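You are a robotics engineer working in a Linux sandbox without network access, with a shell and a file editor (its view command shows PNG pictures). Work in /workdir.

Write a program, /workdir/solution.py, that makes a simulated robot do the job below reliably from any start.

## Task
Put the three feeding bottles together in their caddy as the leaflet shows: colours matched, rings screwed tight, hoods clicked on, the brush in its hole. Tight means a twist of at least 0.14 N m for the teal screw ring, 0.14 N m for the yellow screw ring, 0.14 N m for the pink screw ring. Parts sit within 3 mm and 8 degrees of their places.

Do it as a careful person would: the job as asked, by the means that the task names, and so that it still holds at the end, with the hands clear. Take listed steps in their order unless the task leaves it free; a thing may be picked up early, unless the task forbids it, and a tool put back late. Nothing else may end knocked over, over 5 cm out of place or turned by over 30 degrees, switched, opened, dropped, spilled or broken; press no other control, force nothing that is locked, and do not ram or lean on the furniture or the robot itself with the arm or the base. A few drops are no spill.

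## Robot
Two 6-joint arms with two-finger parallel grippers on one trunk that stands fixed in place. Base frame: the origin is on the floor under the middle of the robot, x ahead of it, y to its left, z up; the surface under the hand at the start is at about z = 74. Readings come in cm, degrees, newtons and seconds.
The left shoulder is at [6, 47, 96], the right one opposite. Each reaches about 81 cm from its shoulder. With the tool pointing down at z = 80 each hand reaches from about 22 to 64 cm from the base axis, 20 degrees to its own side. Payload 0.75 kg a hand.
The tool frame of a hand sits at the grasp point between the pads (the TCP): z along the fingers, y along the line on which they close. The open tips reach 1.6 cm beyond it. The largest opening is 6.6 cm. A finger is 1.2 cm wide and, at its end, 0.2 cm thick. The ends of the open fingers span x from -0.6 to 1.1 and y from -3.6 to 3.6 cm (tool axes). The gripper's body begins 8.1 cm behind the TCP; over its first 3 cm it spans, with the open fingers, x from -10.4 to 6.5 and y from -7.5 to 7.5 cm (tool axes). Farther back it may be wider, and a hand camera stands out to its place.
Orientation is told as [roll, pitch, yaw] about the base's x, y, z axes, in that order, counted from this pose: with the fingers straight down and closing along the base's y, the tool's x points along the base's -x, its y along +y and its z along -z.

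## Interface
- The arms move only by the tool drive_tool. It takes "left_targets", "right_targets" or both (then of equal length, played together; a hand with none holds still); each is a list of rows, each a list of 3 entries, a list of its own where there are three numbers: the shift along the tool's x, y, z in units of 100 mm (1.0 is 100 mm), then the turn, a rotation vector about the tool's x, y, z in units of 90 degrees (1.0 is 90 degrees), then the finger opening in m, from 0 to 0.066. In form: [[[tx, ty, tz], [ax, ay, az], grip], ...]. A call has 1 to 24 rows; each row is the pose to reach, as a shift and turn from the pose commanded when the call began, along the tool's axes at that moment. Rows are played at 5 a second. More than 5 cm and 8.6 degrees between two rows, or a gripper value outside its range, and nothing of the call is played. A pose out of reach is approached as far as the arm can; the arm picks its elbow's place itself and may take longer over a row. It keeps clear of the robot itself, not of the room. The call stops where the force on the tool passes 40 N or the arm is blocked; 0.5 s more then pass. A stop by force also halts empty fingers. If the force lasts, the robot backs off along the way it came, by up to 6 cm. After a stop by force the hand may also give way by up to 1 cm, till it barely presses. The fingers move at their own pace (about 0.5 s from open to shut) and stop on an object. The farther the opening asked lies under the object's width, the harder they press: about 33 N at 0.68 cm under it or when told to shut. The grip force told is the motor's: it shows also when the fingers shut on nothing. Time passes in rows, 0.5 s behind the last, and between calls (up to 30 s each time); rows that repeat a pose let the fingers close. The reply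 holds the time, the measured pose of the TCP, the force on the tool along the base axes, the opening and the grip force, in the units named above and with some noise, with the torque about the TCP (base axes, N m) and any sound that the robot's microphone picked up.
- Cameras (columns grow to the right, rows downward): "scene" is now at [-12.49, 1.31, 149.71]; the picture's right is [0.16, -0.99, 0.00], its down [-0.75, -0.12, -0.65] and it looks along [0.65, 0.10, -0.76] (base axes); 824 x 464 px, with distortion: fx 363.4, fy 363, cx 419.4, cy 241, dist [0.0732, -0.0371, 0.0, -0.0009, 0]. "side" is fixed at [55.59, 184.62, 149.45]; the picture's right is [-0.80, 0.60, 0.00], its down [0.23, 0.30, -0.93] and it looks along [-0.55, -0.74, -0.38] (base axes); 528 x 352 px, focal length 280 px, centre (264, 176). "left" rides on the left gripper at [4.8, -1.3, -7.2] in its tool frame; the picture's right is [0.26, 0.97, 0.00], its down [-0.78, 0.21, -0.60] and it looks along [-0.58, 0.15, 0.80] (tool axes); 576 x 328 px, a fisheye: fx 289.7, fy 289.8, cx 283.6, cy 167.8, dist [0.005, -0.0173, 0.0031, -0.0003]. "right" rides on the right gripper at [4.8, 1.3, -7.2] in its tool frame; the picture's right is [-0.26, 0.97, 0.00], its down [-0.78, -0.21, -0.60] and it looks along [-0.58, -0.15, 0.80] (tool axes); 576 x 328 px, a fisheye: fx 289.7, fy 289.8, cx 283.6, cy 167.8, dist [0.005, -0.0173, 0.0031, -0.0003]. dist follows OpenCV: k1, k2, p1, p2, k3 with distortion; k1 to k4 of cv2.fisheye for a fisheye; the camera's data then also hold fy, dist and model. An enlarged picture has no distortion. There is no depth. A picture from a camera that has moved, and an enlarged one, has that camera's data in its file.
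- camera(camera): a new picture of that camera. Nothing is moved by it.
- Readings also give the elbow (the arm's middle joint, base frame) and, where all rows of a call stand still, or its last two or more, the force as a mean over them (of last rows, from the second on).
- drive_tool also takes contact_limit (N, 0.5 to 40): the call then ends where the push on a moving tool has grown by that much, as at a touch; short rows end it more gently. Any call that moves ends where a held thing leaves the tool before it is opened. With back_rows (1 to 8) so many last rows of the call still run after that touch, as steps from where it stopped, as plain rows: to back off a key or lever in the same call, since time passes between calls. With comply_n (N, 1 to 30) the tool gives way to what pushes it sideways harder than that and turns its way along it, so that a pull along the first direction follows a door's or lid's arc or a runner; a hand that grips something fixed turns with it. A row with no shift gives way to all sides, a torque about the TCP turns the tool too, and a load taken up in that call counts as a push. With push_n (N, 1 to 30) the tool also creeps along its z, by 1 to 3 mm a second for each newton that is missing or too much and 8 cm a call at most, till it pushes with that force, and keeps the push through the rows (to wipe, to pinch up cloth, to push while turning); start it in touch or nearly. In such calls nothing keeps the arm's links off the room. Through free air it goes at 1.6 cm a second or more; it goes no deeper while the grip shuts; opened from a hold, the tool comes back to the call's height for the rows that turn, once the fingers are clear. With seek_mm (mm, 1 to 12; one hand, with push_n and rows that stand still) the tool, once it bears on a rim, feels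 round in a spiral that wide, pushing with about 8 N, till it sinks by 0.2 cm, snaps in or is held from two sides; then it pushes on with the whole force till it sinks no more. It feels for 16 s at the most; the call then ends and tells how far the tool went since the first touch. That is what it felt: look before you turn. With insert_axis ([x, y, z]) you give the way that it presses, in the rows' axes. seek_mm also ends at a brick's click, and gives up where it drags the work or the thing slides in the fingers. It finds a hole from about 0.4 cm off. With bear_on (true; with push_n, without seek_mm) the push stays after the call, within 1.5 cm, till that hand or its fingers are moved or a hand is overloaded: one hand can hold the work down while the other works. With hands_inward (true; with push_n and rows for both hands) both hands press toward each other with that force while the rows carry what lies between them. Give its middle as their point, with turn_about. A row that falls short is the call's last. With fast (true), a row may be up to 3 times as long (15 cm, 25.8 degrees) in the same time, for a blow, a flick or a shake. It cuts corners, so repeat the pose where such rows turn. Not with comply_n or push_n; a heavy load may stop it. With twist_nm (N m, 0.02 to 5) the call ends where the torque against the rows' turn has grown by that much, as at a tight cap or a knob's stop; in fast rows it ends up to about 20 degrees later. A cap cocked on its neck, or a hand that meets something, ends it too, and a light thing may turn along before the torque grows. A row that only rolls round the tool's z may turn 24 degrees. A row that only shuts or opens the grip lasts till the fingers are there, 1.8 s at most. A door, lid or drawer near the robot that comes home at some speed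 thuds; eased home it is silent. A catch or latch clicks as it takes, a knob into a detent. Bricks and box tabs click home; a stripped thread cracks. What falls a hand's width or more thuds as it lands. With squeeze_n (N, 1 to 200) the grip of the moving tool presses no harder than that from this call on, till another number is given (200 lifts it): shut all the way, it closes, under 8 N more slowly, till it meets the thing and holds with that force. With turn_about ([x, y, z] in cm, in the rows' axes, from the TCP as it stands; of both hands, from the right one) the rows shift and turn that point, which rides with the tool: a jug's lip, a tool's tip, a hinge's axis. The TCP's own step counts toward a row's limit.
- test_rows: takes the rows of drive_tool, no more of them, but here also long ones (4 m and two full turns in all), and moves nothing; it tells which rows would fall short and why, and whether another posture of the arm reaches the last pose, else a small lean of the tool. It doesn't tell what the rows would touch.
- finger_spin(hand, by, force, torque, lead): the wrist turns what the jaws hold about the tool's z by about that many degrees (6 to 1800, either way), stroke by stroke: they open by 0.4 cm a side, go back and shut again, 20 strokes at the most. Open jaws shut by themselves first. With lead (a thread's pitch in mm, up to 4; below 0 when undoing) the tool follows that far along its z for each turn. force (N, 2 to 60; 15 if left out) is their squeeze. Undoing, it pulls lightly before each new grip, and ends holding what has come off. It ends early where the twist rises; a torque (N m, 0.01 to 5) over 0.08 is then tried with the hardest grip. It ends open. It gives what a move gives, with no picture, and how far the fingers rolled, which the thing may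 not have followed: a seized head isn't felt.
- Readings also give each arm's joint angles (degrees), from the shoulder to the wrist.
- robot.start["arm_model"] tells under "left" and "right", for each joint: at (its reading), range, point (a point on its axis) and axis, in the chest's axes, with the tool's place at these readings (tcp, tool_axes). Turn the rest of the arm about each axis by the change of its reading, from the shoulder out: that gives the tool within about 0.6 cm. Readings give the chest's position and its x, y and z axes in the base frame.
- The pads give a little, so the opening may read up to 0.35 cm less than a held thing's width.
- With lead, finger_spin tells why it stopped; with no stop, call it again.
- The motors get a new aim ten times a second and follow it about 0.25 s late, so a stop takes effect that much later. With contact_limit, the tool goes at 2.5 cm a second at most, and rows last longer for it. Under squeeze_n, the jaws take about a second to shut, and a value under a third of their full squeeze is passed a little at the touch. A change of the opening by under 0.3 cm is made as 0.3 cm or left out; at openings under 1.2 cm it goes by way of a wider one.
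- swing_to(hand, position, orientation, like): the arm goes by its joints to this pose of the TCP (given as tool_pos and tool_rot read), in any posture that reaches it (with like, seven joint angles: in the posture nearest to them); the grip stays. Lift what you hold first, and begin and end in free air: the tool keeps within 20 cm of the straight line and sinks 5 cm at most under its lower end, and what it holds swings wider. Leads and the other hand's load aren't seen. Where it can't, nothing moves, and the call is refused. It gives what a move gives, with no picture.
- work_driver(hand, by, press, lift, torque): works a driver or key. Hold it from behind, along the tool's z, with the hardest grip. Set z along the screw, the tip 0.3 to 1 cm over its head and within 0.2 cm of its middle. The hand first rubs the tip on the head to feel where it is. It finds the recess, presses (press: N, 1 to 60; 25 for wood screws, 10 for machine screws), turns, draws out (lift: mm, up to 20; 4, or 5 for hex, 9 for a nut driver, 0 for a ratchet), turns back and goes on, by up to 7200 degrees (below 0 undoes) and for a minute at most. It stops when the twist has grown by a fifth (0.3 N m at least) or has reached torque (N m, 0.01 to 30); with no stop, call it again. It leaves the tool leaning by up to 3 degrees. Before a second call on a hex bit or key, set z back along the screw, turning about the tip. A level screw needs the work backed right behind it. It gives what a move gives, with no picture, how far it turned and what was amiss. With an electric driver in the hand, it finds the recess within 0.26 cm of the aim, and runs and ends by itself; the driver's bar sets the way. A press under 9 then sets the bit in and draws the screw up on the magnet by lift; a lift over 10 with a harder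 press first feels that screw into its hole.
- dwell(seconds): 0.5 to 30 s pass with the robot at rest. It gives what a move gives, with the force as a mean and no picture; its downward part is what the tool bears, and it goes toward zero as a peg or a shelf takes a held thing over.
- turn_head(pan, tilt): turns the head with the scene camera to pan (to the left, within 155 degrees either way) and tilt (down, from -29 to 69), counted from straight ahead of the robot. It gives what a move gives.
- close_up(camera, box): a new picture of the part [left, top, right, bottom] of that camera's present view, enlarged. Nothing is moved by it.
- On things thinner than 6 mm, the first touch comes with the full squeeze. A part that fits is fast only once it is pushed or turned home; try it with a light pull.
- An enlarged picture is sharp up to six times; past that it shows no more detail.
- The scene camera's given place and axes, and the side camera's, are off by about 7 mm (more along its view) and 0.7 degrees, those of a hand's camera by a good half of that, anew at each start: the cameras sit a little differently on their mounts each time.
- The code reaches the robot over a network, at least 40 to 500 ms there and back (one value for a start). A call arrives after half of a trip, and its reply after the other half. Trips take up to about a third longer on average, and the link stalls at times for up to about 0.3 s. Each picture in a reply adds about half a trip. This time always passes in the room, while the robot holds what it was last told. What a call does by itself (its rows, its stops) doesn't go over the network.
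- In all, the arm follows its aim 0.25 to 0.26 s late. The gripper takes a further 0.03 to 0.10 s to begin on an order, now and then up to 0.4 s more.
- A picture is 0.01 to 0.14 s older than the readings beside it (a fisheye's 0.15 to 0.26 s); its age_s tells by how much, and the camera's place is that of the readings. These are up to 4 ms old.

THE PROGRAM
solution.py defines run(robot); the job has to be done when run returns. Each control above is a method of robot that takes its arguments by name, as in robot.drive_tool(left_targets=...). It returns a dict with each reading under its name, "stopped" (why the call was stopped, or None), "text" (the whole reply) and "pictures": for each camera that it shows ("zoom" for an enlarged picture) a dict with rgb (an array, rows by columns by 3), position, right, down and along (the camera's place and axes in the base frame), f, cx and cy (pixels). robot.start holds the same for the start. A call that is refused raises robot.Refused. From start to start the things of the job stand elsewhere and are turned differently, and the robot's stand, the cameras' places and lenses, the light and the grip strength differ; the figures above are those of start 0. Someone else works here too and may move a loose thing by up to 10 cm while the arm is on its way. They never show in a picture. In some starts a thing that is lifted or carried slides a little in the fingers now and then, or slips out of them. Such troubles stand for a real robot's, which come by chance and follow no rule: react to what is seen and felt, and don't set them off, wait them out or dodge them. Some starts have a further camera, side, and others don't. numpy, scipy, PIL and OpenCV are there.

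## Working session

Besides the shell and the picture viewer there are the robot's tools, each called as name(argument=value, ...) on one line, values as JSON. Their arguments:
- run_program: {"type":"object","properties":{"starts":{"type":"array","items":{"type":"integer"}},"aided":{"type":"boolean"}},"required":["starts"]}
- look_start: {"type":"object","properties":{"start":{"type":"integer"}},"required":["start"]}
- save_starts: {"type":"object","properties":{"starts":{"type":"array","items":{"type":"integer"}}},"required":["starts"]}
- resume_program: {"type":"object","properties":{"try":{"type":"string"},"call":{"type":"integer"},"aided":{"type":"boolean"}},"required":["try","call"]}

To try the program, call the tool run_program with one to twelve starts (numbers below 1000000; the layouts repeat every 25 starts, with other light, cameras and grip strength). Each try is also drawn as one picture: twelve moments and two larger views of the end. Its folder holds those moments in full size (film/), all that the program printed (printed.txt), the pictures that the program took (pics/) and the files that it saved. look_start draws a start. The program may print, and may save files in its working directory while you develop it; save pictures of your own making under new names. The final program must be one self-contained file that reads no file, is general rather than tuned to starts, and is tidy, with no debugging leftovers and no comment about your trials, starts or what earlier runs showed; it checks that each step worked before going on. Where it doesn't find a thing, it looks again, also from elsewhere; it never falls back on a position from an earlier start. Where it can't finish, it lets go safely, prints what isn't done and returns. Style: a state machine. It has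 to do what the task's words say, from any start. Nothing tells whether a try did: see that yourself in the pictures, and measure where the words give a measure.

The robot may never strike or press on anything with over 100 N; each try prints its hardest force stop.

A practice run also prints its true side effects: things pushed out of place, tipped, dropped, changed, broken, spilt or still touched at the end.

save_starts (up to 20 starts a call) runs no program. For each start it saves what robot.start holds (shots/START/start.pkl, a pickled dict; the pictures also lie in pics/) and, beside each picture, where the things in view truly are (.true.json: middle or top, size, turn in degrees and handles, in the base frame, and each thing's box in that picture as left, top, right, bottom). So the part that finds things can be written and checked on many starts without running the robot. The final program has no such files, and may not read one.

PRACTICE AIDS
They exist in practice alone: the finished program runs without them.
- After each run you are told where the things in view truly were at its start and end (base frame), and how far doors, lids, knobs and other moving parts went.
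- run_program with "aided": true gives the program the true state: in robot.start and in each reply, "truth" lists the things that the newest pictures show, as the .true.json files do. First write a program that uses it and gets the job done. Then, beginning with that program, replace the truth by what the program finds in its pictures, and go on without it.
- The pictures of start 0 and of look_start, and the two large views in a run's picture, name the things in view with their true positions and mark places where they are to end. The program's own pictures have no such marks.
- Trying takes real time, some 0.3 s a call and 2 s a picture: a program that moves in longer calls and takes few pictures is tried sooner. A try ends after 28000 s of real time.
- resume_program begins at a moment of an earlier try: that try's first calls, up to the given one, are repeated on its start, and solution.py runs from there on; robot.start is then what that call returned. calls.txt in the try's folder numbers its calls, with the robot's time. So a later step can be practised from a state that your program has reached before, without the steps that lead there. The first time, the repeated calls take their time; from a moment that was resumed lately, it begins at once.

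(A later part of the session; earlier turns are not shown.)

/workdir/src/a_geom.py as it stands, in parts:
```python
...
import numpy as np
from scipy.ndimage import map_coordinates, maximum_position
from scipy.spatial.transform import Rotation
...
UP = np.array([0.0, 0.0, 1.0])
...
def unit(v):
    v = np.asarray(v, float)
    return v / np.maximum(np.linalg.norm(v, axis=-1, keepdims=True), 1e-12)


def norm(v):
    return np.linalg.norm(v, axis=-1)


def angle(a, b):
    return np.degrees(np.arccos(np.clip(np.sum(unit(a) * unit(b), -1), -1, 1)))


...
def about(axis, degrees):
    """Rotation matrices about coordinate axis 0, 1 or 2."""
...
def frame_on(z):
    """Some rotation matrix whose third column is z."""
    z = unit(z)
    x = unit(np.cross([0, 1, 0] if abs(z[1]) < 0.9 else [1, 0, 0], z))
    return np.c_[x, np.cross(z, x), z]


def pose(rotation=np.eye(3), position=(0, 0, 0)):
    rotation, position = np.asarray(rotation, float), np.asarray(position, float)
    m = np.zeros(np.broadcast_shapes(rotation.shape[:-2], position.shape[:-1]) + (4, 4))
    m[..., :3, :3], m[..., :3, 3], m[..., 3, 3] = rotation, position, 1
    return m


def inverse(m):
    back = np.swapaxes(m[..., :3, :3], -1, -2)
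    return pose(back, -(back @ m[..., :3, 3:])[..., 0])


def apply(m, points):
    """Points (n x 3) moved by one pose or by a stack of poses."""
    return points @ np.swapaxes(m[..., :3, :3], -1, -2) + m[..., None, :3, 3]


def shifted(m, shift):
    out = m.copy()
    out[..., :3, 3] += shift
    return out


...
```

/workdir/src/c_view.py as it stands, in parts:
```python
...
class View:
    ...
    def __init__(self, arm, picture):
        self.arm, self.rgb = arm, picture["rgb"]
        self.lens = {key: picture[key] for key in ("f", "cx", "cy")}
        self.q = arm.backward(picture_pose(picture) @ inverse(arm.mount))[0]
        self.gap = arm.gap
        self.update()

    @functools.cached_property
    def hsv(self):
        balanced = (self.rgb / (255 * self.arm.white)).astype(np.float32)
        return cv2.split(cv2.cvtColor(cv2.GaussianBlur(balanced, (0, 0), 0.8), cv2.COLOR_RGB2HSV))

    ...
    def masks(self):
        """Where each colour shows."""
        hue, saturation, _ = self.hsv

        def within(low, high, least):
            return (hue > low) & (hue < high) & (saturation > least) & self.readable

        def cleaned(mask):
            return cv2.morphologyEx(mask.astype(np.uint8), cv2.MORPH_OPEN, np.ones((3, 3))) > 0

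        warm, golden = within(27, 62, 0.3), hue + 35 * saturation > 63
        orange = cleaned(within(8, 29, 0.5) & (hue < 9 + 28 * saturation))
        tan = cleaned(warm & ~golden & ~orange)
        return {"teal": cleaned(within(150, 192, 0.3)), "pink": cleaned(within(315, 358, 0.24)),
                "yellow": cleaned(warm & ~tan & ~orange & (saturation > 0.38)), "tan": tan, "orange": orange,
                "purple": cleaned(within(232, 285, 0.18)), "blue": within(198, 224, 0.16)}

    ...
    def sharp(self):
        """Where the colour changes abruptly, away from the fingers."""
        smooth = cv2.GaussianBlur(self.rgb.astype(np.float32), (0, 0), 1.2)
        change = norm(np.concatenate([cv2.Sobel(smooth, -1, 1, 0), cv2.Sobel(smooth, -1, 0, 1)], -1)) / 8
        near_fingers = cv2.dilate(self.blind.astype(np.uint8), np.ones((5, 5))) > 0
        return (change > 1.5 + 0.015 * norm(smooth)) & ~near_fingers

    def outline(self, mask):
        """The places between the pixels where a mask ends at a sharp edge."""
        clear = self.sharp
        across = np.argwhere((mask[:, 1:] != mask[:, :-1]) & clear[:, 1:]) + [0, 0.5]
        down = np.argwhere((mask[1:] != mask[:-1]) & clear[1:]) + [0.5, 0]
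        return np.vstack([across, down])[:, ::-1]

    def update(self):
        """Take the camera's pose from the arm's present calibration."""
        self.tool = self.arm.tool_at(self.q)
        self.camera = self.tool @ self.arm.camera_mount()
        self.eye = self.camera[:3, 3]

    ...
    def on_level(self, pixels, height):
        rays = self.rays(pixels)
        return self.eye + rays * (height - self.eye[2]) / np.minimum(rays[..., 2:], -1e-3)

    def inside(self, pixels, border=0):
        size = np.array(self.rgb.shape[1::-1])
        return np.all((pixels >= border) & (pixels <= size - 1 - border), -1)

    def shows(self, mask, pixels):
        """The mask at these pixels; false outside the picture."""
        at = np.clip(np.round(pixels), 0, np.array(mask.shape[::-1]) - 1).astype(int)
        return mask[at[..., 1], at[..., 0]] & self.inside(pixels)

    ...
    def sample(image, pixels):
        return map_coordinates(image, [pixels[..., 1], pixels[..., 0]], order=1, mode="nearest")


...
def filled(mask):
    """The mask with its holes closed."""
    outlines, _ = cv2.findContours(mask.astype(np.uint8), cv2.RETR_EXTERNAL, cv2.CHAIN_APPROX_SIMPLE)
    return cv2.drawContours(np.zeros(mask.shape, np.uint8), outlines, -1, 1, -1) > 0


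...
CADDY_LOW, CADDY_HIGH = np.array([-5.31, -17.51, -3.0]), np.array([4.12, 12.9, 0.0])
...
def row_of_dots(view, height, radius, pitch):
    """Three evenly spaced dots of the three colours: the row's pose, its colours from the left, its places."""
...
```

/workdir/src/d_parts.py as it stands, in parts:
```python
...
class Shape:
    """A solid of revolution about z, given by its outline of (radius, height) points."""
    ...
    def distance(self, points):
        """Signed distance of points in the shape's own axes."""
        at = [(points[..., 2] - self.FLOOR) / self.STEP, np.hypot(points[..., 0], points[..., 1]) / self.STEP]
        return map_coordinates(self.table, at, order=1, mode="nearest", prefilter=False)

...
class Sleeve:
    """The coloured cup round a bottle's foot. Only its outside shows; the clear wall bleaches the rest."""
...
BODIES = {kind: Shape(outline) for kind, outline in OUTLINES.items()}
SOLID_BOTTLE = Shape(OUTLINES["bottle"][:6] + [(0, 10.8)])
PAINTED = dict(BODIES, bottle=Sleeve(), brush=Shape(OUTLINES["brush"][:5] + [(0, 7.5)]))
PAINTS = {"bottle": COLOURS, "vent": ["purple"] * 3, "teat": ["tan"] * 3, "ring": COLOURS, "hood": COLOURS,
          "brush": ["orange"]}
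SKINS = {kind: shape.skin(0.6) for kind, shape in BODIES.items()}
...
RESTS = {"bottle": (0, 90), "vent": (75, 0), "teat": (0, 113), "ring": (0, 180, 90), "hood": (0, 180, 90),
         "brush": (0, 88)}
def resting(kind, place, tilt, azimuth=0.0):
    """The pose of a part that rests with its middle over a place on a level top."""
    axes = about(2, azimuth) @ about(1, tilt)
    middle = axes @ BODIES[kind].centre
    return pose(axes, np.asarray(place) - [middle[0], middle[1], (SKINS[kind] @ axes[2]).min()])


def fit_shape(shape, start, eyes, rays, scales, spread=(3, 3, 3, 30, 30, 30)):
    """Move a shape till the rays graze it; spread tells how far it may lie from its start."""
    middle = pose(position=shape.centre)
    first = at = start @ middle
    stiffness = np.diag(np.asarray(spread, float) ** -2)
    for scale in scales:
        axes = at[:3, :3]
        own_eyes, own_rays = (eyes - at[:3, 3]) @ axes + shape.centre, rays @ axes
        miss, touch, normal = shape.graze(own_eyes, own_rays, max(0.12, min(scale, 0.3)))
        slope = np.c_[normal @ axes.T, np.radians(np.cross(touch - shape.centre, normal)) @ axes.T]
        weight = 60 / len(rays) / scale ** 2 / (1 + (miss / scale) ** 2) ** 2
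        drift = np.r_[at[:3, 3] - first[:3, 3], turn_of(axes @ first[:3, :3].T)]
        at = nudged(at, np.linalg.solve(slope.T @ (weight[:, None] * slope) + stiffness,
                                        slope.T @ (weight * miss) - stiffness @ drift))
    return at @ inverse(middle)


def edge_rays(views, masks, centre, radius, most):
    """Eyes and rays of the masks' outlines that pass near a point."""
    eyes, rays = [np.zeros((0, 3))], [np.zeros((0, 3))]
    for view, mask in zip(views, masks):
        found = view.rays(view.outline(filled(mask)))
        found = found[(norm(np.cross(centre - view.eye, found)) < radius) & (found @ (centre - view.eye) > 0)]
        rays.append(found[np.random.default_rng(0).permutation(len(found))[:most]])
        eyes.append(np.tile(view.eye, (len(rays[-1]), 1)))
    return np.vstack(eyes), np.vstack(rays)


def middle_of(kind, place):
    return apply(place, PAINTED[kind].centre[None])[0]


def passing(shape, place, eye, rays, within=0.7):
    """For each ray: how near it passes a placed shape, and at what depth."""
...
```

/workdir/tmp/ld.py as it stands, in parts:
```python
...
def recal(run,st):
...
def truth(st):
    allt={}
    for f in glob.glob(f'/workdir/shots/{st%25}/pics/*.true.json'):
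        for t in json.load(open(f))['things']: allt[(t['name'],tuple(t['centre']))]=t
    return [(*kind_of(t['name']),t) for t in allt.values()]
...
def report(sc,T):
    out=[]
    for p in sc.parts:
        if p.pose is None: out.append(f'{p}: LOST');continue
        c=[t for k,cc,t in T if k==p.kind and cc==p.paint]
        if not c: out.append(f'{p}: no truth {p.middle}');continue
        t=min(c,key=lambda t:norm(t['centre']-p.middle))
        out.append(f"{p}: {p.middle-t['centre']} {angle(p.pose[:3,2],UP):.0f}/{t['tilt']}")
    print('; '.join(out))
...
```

View /workdir/tmp/a.png

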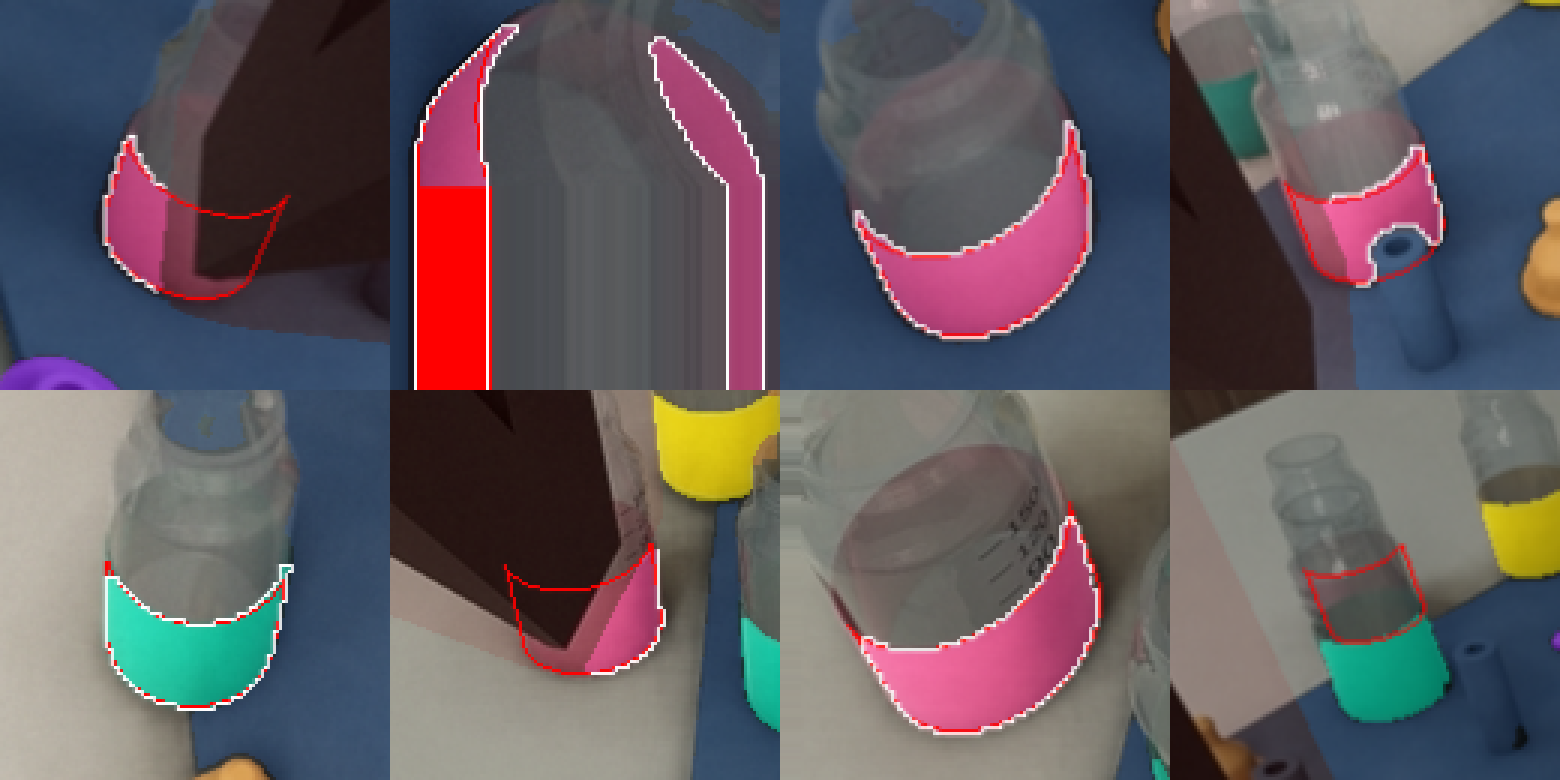

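```bash
cd /workdir && cat > src/e_scene.py <<'EOF'


# ---------------------------------------------------------------- the scene

# The caddy is fixed to a mat that carries three pegs and the brush's stand (in the caddy's axes).
MAT_LOW, MAT_HIGH = np.array([-22.2, -38.3, -4.0]), np.array([10.9, 33.6, -3.0])
PEG = Shape([(0, 0), (1.05, 0), (1.05, 5.5), (0, 5.5)])
BRUSH_STAND = Shape([(0.65, 0), (1.2, 0), (1.2, 2), (0.65, 2)])
POSTS = [(PEG, (-16.0, 20.25)), (PEG, (-5.5, 20.25)), (PEG, (5.0, 20.25)), (BRUSH_STAND, (-15.0, -14.8))]
# The leaflet leans back; its axes start at the middle one of the three discs printed on it.
DISC_LEVEL, DISC_RADIUS, DISC_PITCH, LEAFLET_LEAN = 0.9, 1.6, 5.15, 30
LEAFLET_LOW, LEAFLET_HIGH = np.array([0, -12.9, -5.8]), np.array([12, 29.5, 24.2])


class Part:
    def __init__(self, kind, paint):
        self.kind, self.paint = kind, paint
        self.pose = None
        self.seated = False

    def __str__(self):
        return f"{self.paint} {self.kind}"

    @property
    def middle(self):
        return middle_of(self.kind, self.pose)


class Scene:
    """What is known of the work place: the fixtures and where each part is."""

    def __init__(self, caddy):
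        self.caddy = caddy
        self.table, self.mat = caddy[2, 3] + MAT_LOW[2], caddy[2, 3] + MAT_HIGH[2]
        self.parts = [Part(kind, paint) for kind, paints in PAINTS.items() for paint in paints]
        self.boxes = {"caddy": (caddy, CADDY_LOW, CADDY_HIGH), "mat": (caddy, MAT_LOW, MAT_HIGH)}
        self.posts = [(shape, caddy @ pose(position=[*place, MAT_HIGH[2]])) for shape, place in POSTS]

    def local(self, point):
        return (point - self.caddy[:3, 3]) @ self.caddy[:3, :3]

    def spot(self, x, y, z=MAT_HIGH[2]):
        return self.caddy[:3, 3] + self.caddy[:3, :3] @ [x, y, z]

    def floor_at(self, point):
        local = self.local(point)[:2]
        return self.mat if np.all((local > MAT_LOW[:2]) & (local < MAT_HIGH[:2])) else self.table

    def find_leaflet(self, views):
        rows = [row_of_dots(view, self.caddy[2, 3] + DISC_LEVEL, DISC_RADIUS, DISC_PITCH) for view in views]
        rows = [row[0] for row in rows if row and 10 < self.local(row[0][:3, 3])[0] < 32]
        if rows:
            row = np.median(rows, 0)
            axes = about(2, math.degrees(math.atan2(row[1, 0], row[0, 0]))) @ about(1, LEAFLET_LEAN)
            self.boxes["leaflet"] = (pose(axes, row[:3, 3]), LEAFLET_LOW, LEAFLET_HIGH)

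    # -- room

    def solids(self, without=()):
        return ([post for post in self.posts if post[0] not in without]
                + [(BODIES[part.kind], part.pose) for part in self.parts
                   if part.pose is not None and part not in without])

    def clearance(self, points, without=(), cap=4.0):
        """The distance of points from everything known, up to a cap."""
        flat = points.reshape(-1, 3)
        least = np.minimum(flat[:, 2] - self.table, cap)
        for name, (place, low, high) in self.boxes.items():
            if name not in without:
                beyond = abs(apply(inverse(place), flat) - (low + high) / 2) - (high - low) / 2
                near = np.maximum(np.maximum(beyond[:, 0], beyond[:, 1]), beyond[:, 2]) < cap
                beyond = beyond[near]
                least[near] = np.minimum(least[near], norm(np.maximum(beyond, 0)) + np.minimum(beyond.max(1), 0))
        x, y, z = flat.T.copy()
        for shape, place in self.solids(without):
            centre, reach = apply(place, shape.centre[None])[0], shape.radius + cap
            near = np.flatnonzero(z < centre[2] + reach)
            near = near[(x[near] - centre[0]) ** 2 + (y[near] - centre[1]) ** 2 < reach ** 2]
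            if len(near):
                least[near] = np.minimum(least[near], shape.distance(apply(inverse(place), flat[near])))
        return least.reshape(points.shape[:-1])

    def hidden(self, eye, rays, depths, without=()):
        """Which rays meet something known before their depth."""
        blocked = np.zeros(len(rays), bool)
        for shape, place in self.solids(without):
            miss, depth = passing(shape, place, eye, rays, 0.1)
            blocked |= (miss < 0.1) & (depth < depths)
        for name, (place, low, high) in self.boxes.items():
            way = rays @ place[:3, :3] + 1e-9
            crossings = (np.array([low, high])[:, None] - apply(inverse(place), eye[None])) / way
            enters, leaves = crossings.min(0).max(1), crossings.max(0).min(1)
            blocked |= (enters < leaves) & (enters > 0) & (enters < depths) & (name not in without)
        return blocked

    def can_rest(self, kind, place):
        """Whether a part at this pose touches something and sinks into nothing."""
        skin = apply(place, SKINS[kind])
        hollow = ["caddy"] if kind in ("bottle", "brush") else []
        return self.clearance(skin).min() < 0.7 and self.clearance(skin, hollow).min() > -0.9

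    # -- finding the parts

    def agreement(self, kind, place, views, masks, without=()):
        """How well a placed part covers its colour (0 to 1), and how many views' worth of it is in sight."""
        shape, centre = PAINTED[kind], middle_of(kind, place)
        spots = np.stack(np.meshgrid(*[np.linspace(-1, 1, 30) * (shape.radius + 0.6)] * 2, [0]), -1).reshape(-1, 3)
        hits = total = sight = 0.0
        for view, mask in zip(views, masks):
            points = centre + spots @ frame_on(centre - view.eye).T
            if not view.inside(view.pixels(points)).any():
                continue
            miss, depth = passing(shape, place, view.eye, unit(points - view.eye))
            points, miss, depth = points[miss < 0.5], miss[miss < 0.5], depth[miss < 0.5]
            pixels, within = view.pixels(points), miss < 0
            painted = view.shows(mask, pixels)
            plain = view.shows(view.readable if kind == "ring" else ~view.blind, pixels)
            if (plain & within).any():
                plain &= (painted & within) | ~self.hidden(view.eye, unit(points - view.eye), depth, without)
                hits += np.sum(painted & within) / within.sum()
                total += np.sum(plain & (within | painted)) / within.sum()
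                sight += np.sum(plain & within) / within.sum()
        return hits / max(total, 0.05), sight

    def unexplained(self, view, paint, without=()):
        """The pixels of a colour that no known part accounts for."""
        mask = view.masks[paint]
        pixels = np.argwhere(mask[1::3, 1::3])
        taken = np.zeros(mask[1::3, 1::3].shape, np.uint8)
        for part in self.parts:
            if part.paint == paint and part.pose is not None and part not in without and len(pixels):
                shape = SOLID_BOTTLE if part.kind == "bottle" else BODIES[part.kind]
                under = passing(shape, part.pose, view.eye, view.rays(3 * pixels[:, ::-1] + 1), 0.2)[0] < 0.15
                taken[tuple(pixels[under].T)] = 1
        taken = cv2.dilate(cv2.resize(taken, mask.shape[::-1], interpolation=cv2.INTER_NEAREST), np.ones((5, 5)))
        return mask & (taken == 0)

    def patches(self, views, masks):
        """The thickest points of coloured patches over the work place, thickest first: (view number, pixel)."""
        found = []
        for number, (view, mask) in enumerate(zip(views, masks)):
            whole = filled(mask).astype(np.uint8)
            thickness = cv2.distanceTransform(whole, cv2.DIST_L2, 3)
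            count, labels, stats, _ = cv2.connectedComponentsWithStats(whole)
            for label in np.flatnonzero(stats[1:, 4] > 60) + 1:
                pixel = np.unravel_index(np.argmax(thickness * (labels == label)), mask.shape)
                place = view.on_level(pixel[::-1], self.table + 3)
                scale, local = norm(place - view.eye) / view.lens["f"], self.local(place)
                if (stats[label, 4] * scale ** 2 > 2.4 and thickness[pixel] * scale > 0.3
                        and MAT_LOW[0] - 7 < local[0] < 38 and abs(local[1]) < 66):
                    found.append((-thickness[pixel] * scale, number, pixel[::-1]))
        return [(number, np.array(pixel, float)) for _, number, pixel in sorted(found)]

    def guesses(self, kinds, view, mask, pixel):
        """Placed parts whose outline fits the patch at a pixel of one view: (kind, pose)."""
        floor = self.floor_at(view.on_level(pixel, self.table + 2.5))
        eyes, rays = edge_rays([view], [mask], view.on_level(pixel, floor + 2), 4 + 3 * ("vent" in kinds), 100)
        fits = {}
        for kind in kinds if len(rays) > 15 else ():
            shape = PAINTED[kind]
            for tilt in RESTS[kind]:
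                for azimuth in range(0, 360, 45) if tilt % 180 else [0]:
                    start = resting(kind, [0, 0, floor], tilt, azimuth)
                    thick = apply(start, np.array([[0, 0, 6.2 if kind == "vent" else shape.centre[2]]]))[0]
                    if kind == "bottle":
                        thick -= shape.width * unit(np.cross(start[:3, 2], np.cross(view.rays(pixel), start[:3, 2])))
                    start = shifted(start, view.on_level(pixel, thick[2]) - thick)
                    place, share = fit_shape(shape, start, eyes, rays, (1.2, 0.8, 0.5, 0.3, 0.2, 0.12),
                                             (3, 3, 0.25, 6, 6, 30))
                    fits.setdefault((kind, tilt), []).append((share, kind, place))
        fits = [max(same, key=lambda fit: fit[0]) for same in fits.values()]
        best = max([fit[0] for fit in fits], default=0)
        return [fit[1:] for fit in fits if fit[0] > max(0.25, 0.7 * best)]

    def judged(self, kind, place, views, masks, **options):
        """A pose fitted to all the views, and its merit; None where it does not hold up."""
        place, share = refined(kind, place, views, masks, **options)
        cover, sight = self.agreement(kind, place, views, masks)
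        place = right_way_round(kind, place, views)
        if cover < 0.64 or sight < 0.5 or not self.can_rest(kind, place):
            return None
        return cover + 0.3 * share - 0.04 / sight + 0.03 * (place[2, 2] > 0.85), kind, place

    def candidates(self, paint, views, former):
        """Placed parts that would explain the patches of a colour, best first: (merit, kind, pose)."""
        masks = [self.unexplained(view, paint) for view in views]
        kinds = [kind for kind in PAINTS if paint in PAINTS[kind]]
        found = [self.judged(kind, place, views, masks, spread=(1, 1, 0.3, 6, 6, 6)) for kind, place in former]
        tried = []
        for number, pixel in self.patches(views, masks):
            view = views[number]
            spot, ray = view.on_level(pixel, self.table + 3), view.rays(pixel)
            settled = any(fit and fit[0] > 1.05 and norm(np.cross(middle_of(*fit[1:]) - view.eye, ray)) < 3.2
                          for fit in found[len(former):])
            if not settled and sum(norm(spot - old) < 2.5 for old in tried) < 3:
                tried.append(spot)
                found += [self.judged(kind, place, views, masks, spread=(3, 3, 0.6, 10, 10, 10))
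                          for kind, place in self.guesses(kinds, view, masks[number], pixel)]
        return sorted(filter(None, found), key=lambda fit: -fit[0])

    def search(self, paint, views, former, out_of_sight):
        """Give the patches of a colour to the parts that are lost or out of sight; gives the parts found."""
        free = [part for part in self.parts if part.paint == paint and (part.pose is None or part in out_of_sight)]
        known = [(part.kind, former[part]) for part in free if part in former]
        found, spots = [], []
        for merit, kind, place in self.candidates(paint, views, known) if free else ():
            spot = middle_of(kind, place)

            def remoteness(part):
                if part in former:
                    return norm(middle_of(kind, former[part]) - spot)
                return 15 if part.pose is None else 20 + norm(part.middle - spot)

            if all(norm(spot - other) > 3.2 for other in spots):
                spots.append(spot)
                owners = [part for part in free if part.kind == kind and part not in found
                          and (part.pose is None or merit > 0.95)]
                if owners:
                    found.append(min(owners, key=remoteness))
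                    found[-1].pose = place
        return found

    def observe(self, views, target=None):
        """Bring the loose parts up to date with these views; gives those that were seen."""
        seen, out_of_sight, former = [], [], {}
        for part in self.parts:
            if part.pose is not None and not part.seated:
                masks = [self.unexplained(view, part.paint, [part]) for view in views]
                cover, sight = self.agreement(part.kind, part.pose, views, masks, [part])
                if sight < 0.5:
                    out_of_sight.append(part)
                elif cover > 0.8 and part is not target:
                    seen.append(part)
                else:
                    former[part] = part.pose
        for part in former:
            part.pose = None
        paints = dict.fromkeys(part.paint for part in self.parts)
        while paints:
            found = [part for paint in paints for part in self.search(paint, views, former, out_of_sight)]
            seen, out_of_sight = seen + found, [part for part in out_of_sight if part not in found]
            paints = dict.fromkeys(part.paint for part in self.parts if part.pose is None and found)
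        return seen
EOF
python - <<'EOF'
s=open('/workdir/src/d_parts.py').read()
s=s.replace('''    """Move a shape till the rays graze it; spread tells how far it may lie from its start."""''','''    """Move a shape till the rays graze it; spread tells how far it may lie from its start.

    Gives the pose and the share of the rays that fit."""''')
s=s.replace("    return at @ inverse(middle)\n","    return at @ inverse(middle), np.mean(1 / (1 + (miss / scale) ** 2))\n")
s=s.replace("view.rays(view.outline(filled(mask)))","view.rays(view.outline(mask))")
s+='''

def refined(kind, place, views, masks, spread, scales=(0.4, 0.25, 0.15, 0.1, 0.07, 0.05, 0.05)):
    """A part's pose fitted to the outlines near it, and the share of them that fits."""
    shape = PAINTED[kind]
    eyes, rays = edge_rays(views, masks, middle_of(kind, place), shape.radius + 0.3 + 2 * scales[0],
                           60 + 240 // len(views))
    return fit_shape(shape, place, eyes, rays, scales, spread) if len(rays) > 15 else (place, 0.0)


def right_way_round(kind, place, views):
    """A lying bottle's sleeve looks much alike both ways round; the clear body tells which is right."""
    if kind != "bottle" or abs(place[2, 2]) > 0.7:
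        return place
    heights = np.linspace(5.0, 10.6, 28)
    widths = np.interp(heights, [8.2, 9.3], [2.7, 2.05])

    def evidence(bottle):
        steps, line = [], apply(bottle, heights[:, None] * UP)
        for view in views:
            across = unit(np.cross(bottle[:3, 2], line - view.eye))
            for side in (1, -1):
                offsets = side * (widths[:, None] + np.linspace(-0.3, 0.2, 9))
                pixels = view.pixels(line[:, None] + offsets[..., None] * across[:, None])
                shades = view.sample(view.hsv[2], pixels)[view.shows(~view.blind, pixels).all(1)]
                steps += list(abs(shades[:, 2:] - shades[:, :-2]).max(1))
        return np.percentile(steps, 40) if len(steps) > 10 else 0.012

    return max((place, place @ pose(about(0, 180), [0, 0, Sleeve.low + Sleeve.high])), key=evidence)
'''
open('/workdir/src/d_parts.py','w').write(s)
s=open('/workdir/src/c_view.py').read()
a=s.index("    def outline(self, mask):");b=s.index("    def update(self):")
s=s[:a]+'''    def outline(self, mask):
        """The places between the pixels where the patches of a mask end at a sharp edge."""
        if id(mask) not in self.outlines:
            whole = filled(mask)
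            across = np.argwhere((whole[:, 1:] != whole[:, :-1]) & self.sharp[:, 1:]) + [0, 0.5]
            down = np.argwhere((whole[1:] != whole[:-1]) & self.sharp[1:]) + [0.5, 0]
            self.outlines[id(mask)] = mask, np.vstack([across, down])[:, ::-1]
        return self.outlines[id(mask)][1]

'''+s[b:]
s=s.replace("        self.gap = arm.gap\n        self.update()","        self.gap = arm.gap\n        self.outlines = {}\n        self.update()")
s=s.replace(', "blue": within(198, 224, 0.16)}','}')
open('/workdir/src/c_view.py','w').write(s)
s=open('/workdir/src/a_geom.py').read()
s=s.replace("import map_coordinates, maximum_position","import map_coordinates")
open('/workdir/src/a_geom.py','w').write(s)
s=open('/workdir/tmp/ld.py').read()
s=s.replace("v.e=e;","v.e=e;v.outlines={};").replace("p.middle-t['centre']","cen(p)-t['centre']").replace("t['centre']-p.middle","t['centre']-cen(p)")+"\ndef cen(p): return apply(p.pose,BODIES[p.kind].centre[None])[0]\n"
open('/workdir/tmp/ld.py','w').write(s)
EOF
cd tmp; export OMP_NUM_THREADS=1 OPENBLAS_NUM_THREADS=1; cat > t9.py <<'EOF'
from ld import *
import time
oc=Scene.candidates
def cand(self,paint,views,f):
    r=oc(self,paint,views,f)
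    if paint in sys.argv: print(paint,[(round(s,2),k,middle_of(k,p).round().tolist(),int(angle(p[:3,2],UP))) for s,k,p in r])
    return r
Scene.candidates=cand
for run,st in (('007',0),('007',13),('007',23),('006',9)):
    caddy,arms,V=recal(run,st);T=truth(st)
    sc=Scene(caddy);S=[v for v in V if v.tag=='survey'];t0=time.time()
    sc.find_leaflet(S)
    sc.observe(S);print(round(time.time()-t0,1));report(sc,T)
EOF
python t9.py teal | sed 's/np.float64//g'
```

```text
teal [((1.17), 'bottle', [40.0, 35.0, 77.0], 1), ((1.13), 'hood', [42.0, -32.0, 78.0], 6), ((1.11), 'ring', [49.0, -21.0, 77.0], 1), ((1.09), 'hood', [41.0, -32.0, 78.0], 83), ((1.04), 'ring', [49.0, -21.0, 76.0], 177), ((0.97), 'ring', [42.0, -32.0, 78.0], 95), ((0.89), 'hood', [49.0, -21.0, 77.0], 4), ((0.83), 'hood', [49.0, -21.0, 76.0], 175), ((0.8), 'hood', [49.0, -21.0, 77.0], 94)]
9.8
teal bottle: [-0.04  0.17 -0.68] 2/0; yellow bottle: [-0.33  0.4   0.04] 1/0; pink bottle: [-0.36  0.31  0.19] 0/0; purple vent: [-0.53  0.31 -0.08] 3/0; purple vent: [-0.88  0.65  0.75] 72/75; purple vent: [-0.31  0.36  0.02] 83/84; tan teat: [-0.45  0.22 -0.19] 1/0; tan teat: [-0.34  0.17 -0.08] 0/0; tan teat: [-0.29  0.23 -0.03] 1/0; teal ring: [-0.23  0.29  0.29] 2/0; yellow ring: [-0.22  0.14  0.24] 2/0; pink ring: [-0.26  0.23  0.36] 2/0; teal hood: [-0.53  0.15  0.74] 7/0; yellow hood: [-0.07  0.25  0.19] 7/0; pink hood: [-0.11  0.34  0.08] 2/0; orange brush: [-0.51 -0.04 -0.28] 5/0
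teal [((1.15), 'hood', [35.0, -17.0, 77.0], 17), ((1.14), 'ring', [69.0, -42.0, 76.0], 1), ((1.1), 'hood', [35.0, -17.0, 76.0], 162), ((1.04), 'hood', [35.0, -17.0, 76.0], 86), ((1.03), 'ring', [69.0, -42.0, 76.0], 175), ((0.97), 'bottle', [48.0, 31.0, 76.0], 0), ((0.95), 'bottle', [48.0, 31.0, 76.0], 0), ((0.84), 'ring', [68.0, -42.0, 77.0], 98)]
8.0
teal bottle: [-0.68  0.44  0.15] 0/0; yellow bottle: [-0.56  0.69  0.01] 2/0; pink bottle: [-0.57  0.42  0.13] 1/0; purple vent: [-0.63  0.33  0.09] 3/0; purple vent: [-0.52  0.31  0.07] 85/85; purple vent: [-0.57  0.74 -0.  ] 76/76; tan teat: [-0.36  0.46  0.01] 1/0; tan teat: [-0.58  0.44  0.05] 1/0; tan teat: [-0.25  0.45 -0.42] 1/0; teal ring: [ 0.05  0.62 -0.07] 1/0; yellow ring: [-0.02  0.36 -0.08] 4/0; pink ring: [-0.07  0.45  0.07] 5/0; teal hood: [-0.26  0.36 -0.01] 18/19; yellow hood: [-0.2   0.42  0.32] 14/13; pink hood: [-0.23  0.64  0.07] 2/0; orange brush: [-0.25  0.39 -0.19] 0/0
teal [((1.07), 'ring', [67.0, -11.0, 76.0], 3), ((1.07), 'hood', [55.0, -23.0, 77.0], 3), ((1.04), 'hood', [55.0, -23.0, 76.0], 175), ((1.02), 'ring', [67.0, -11.0, 76.0], 171), ((1.0), 'bottle', [53.0, 42.0, 77.0], 3), ((0.99), 'bottle', [53.0, 41.0, 77.0], 3), ((0.98), 'bottle', [53.0, 41.0, 77.0], 3), ((0.89), 'hood', [66.0, -11.0, 77.0], 13), ((0.89), 'hood', [54.0, -23.0, 77.0], 90), ((0.86), 'bottle', [55.0, -23.0, 77.0], 2), ((0.79), 'ring', [66.0, -11.0, 77.0], 74), ((0.78), 'hood', [66.0, -11.0, 77.0], 76)]
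9.6
teal bottle: [ 0.37  0.48 -0.04] 3/0; yellow bottle: [0.35 0.66 0.04] 5/0; pink bottle: [ 0.39  0.75 -0.15] 1/0; purple vent: [-0.11  0.29  0.28] 75/76; purple vent: [-0.2   0.42  0.67] 62/66; purple vent: [0.13 0.49 0.18] 76/76; tan teat: [ 0.17  0.38 -0.08] 2/0; tan teat: [0.49 0.46 0.28] 13/26; tan teat: [0.31 0.45 0.01] 2/0; teal ring: [0.55 0.71 0.15] 4/0; yellow ring: [ 0.9   0.44 -0.01] 3/0; pink ring: [0.56 0.51 0.13] 4/0; teal hood: [0.6  0.6  0.03] 3/0; yellow hood: [ 0.48  0.4  -0.02] 5/0; pink hood: [0.61 0.6  0.26] 1/0; orange brush: [ 0.39  0.35 -0.27] 2/0
teal [((1.12), 'hood', [51.0, -35.0, 77.0], 1), ((1.1), 'ring', [62.0, -7.0, 76.0], 3), ((1.04), 'hood', [51.0, -35.0, 77.0], 177), ((1.04), 'bottle', [49.0, 38.0, 76.0], 0), ((1.04), 'bottle', [49.0, 38.0, 76.0], 0), ((1.02), 'hood', [51.0, -35.0, 77.0], 84), ((1.0), 'ring', [63.0, -7.0, 76.0], 169), ((0.88), 'hood', [62.0, -7.0, 77.0], 2), ((0.74), 'ring', [62.0, -6.0, 77.0], 96), ((0.72), 'hood', [62.0, -6.0, 77.0], 90)]
10.0
teal bottle: [-0.03  0.    0.05] 0/0; yellow bottle: [ 0.02 -0.04 -0.05] 1/0; pink bottle: LOST; purple vent: [-0.01 -0.01  0.03] 0/0; purple vent: [-0.13  0.09 -0.07] 73/76; purple vent: [-0.24 -0.03 -0.01] 75/76; tan teat: [ 0.34 -0.01 -0.46] 14/23; tan teat: [-0.19 -0.08 -0.03] 1/0; tan teat: [-0.19 -0.09 -0.07] 1/0; teal ring: [-0.22 -0.05  0.09] 3/0; yellow ring: [-0.26 -0.05  0.07] 6/0; pink ring: [-0.19 -0.02  0.05] 5/0; teal hood: [-0.24 -0.01  0.01] 1/0; yellow hood: [-0.18 -0.04 -0.07] 3/0; pink hood: [-0.26 -0.13  0.01] 2/0; orange brush: [-0.25 -0.09 -0.19] 0/0
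```

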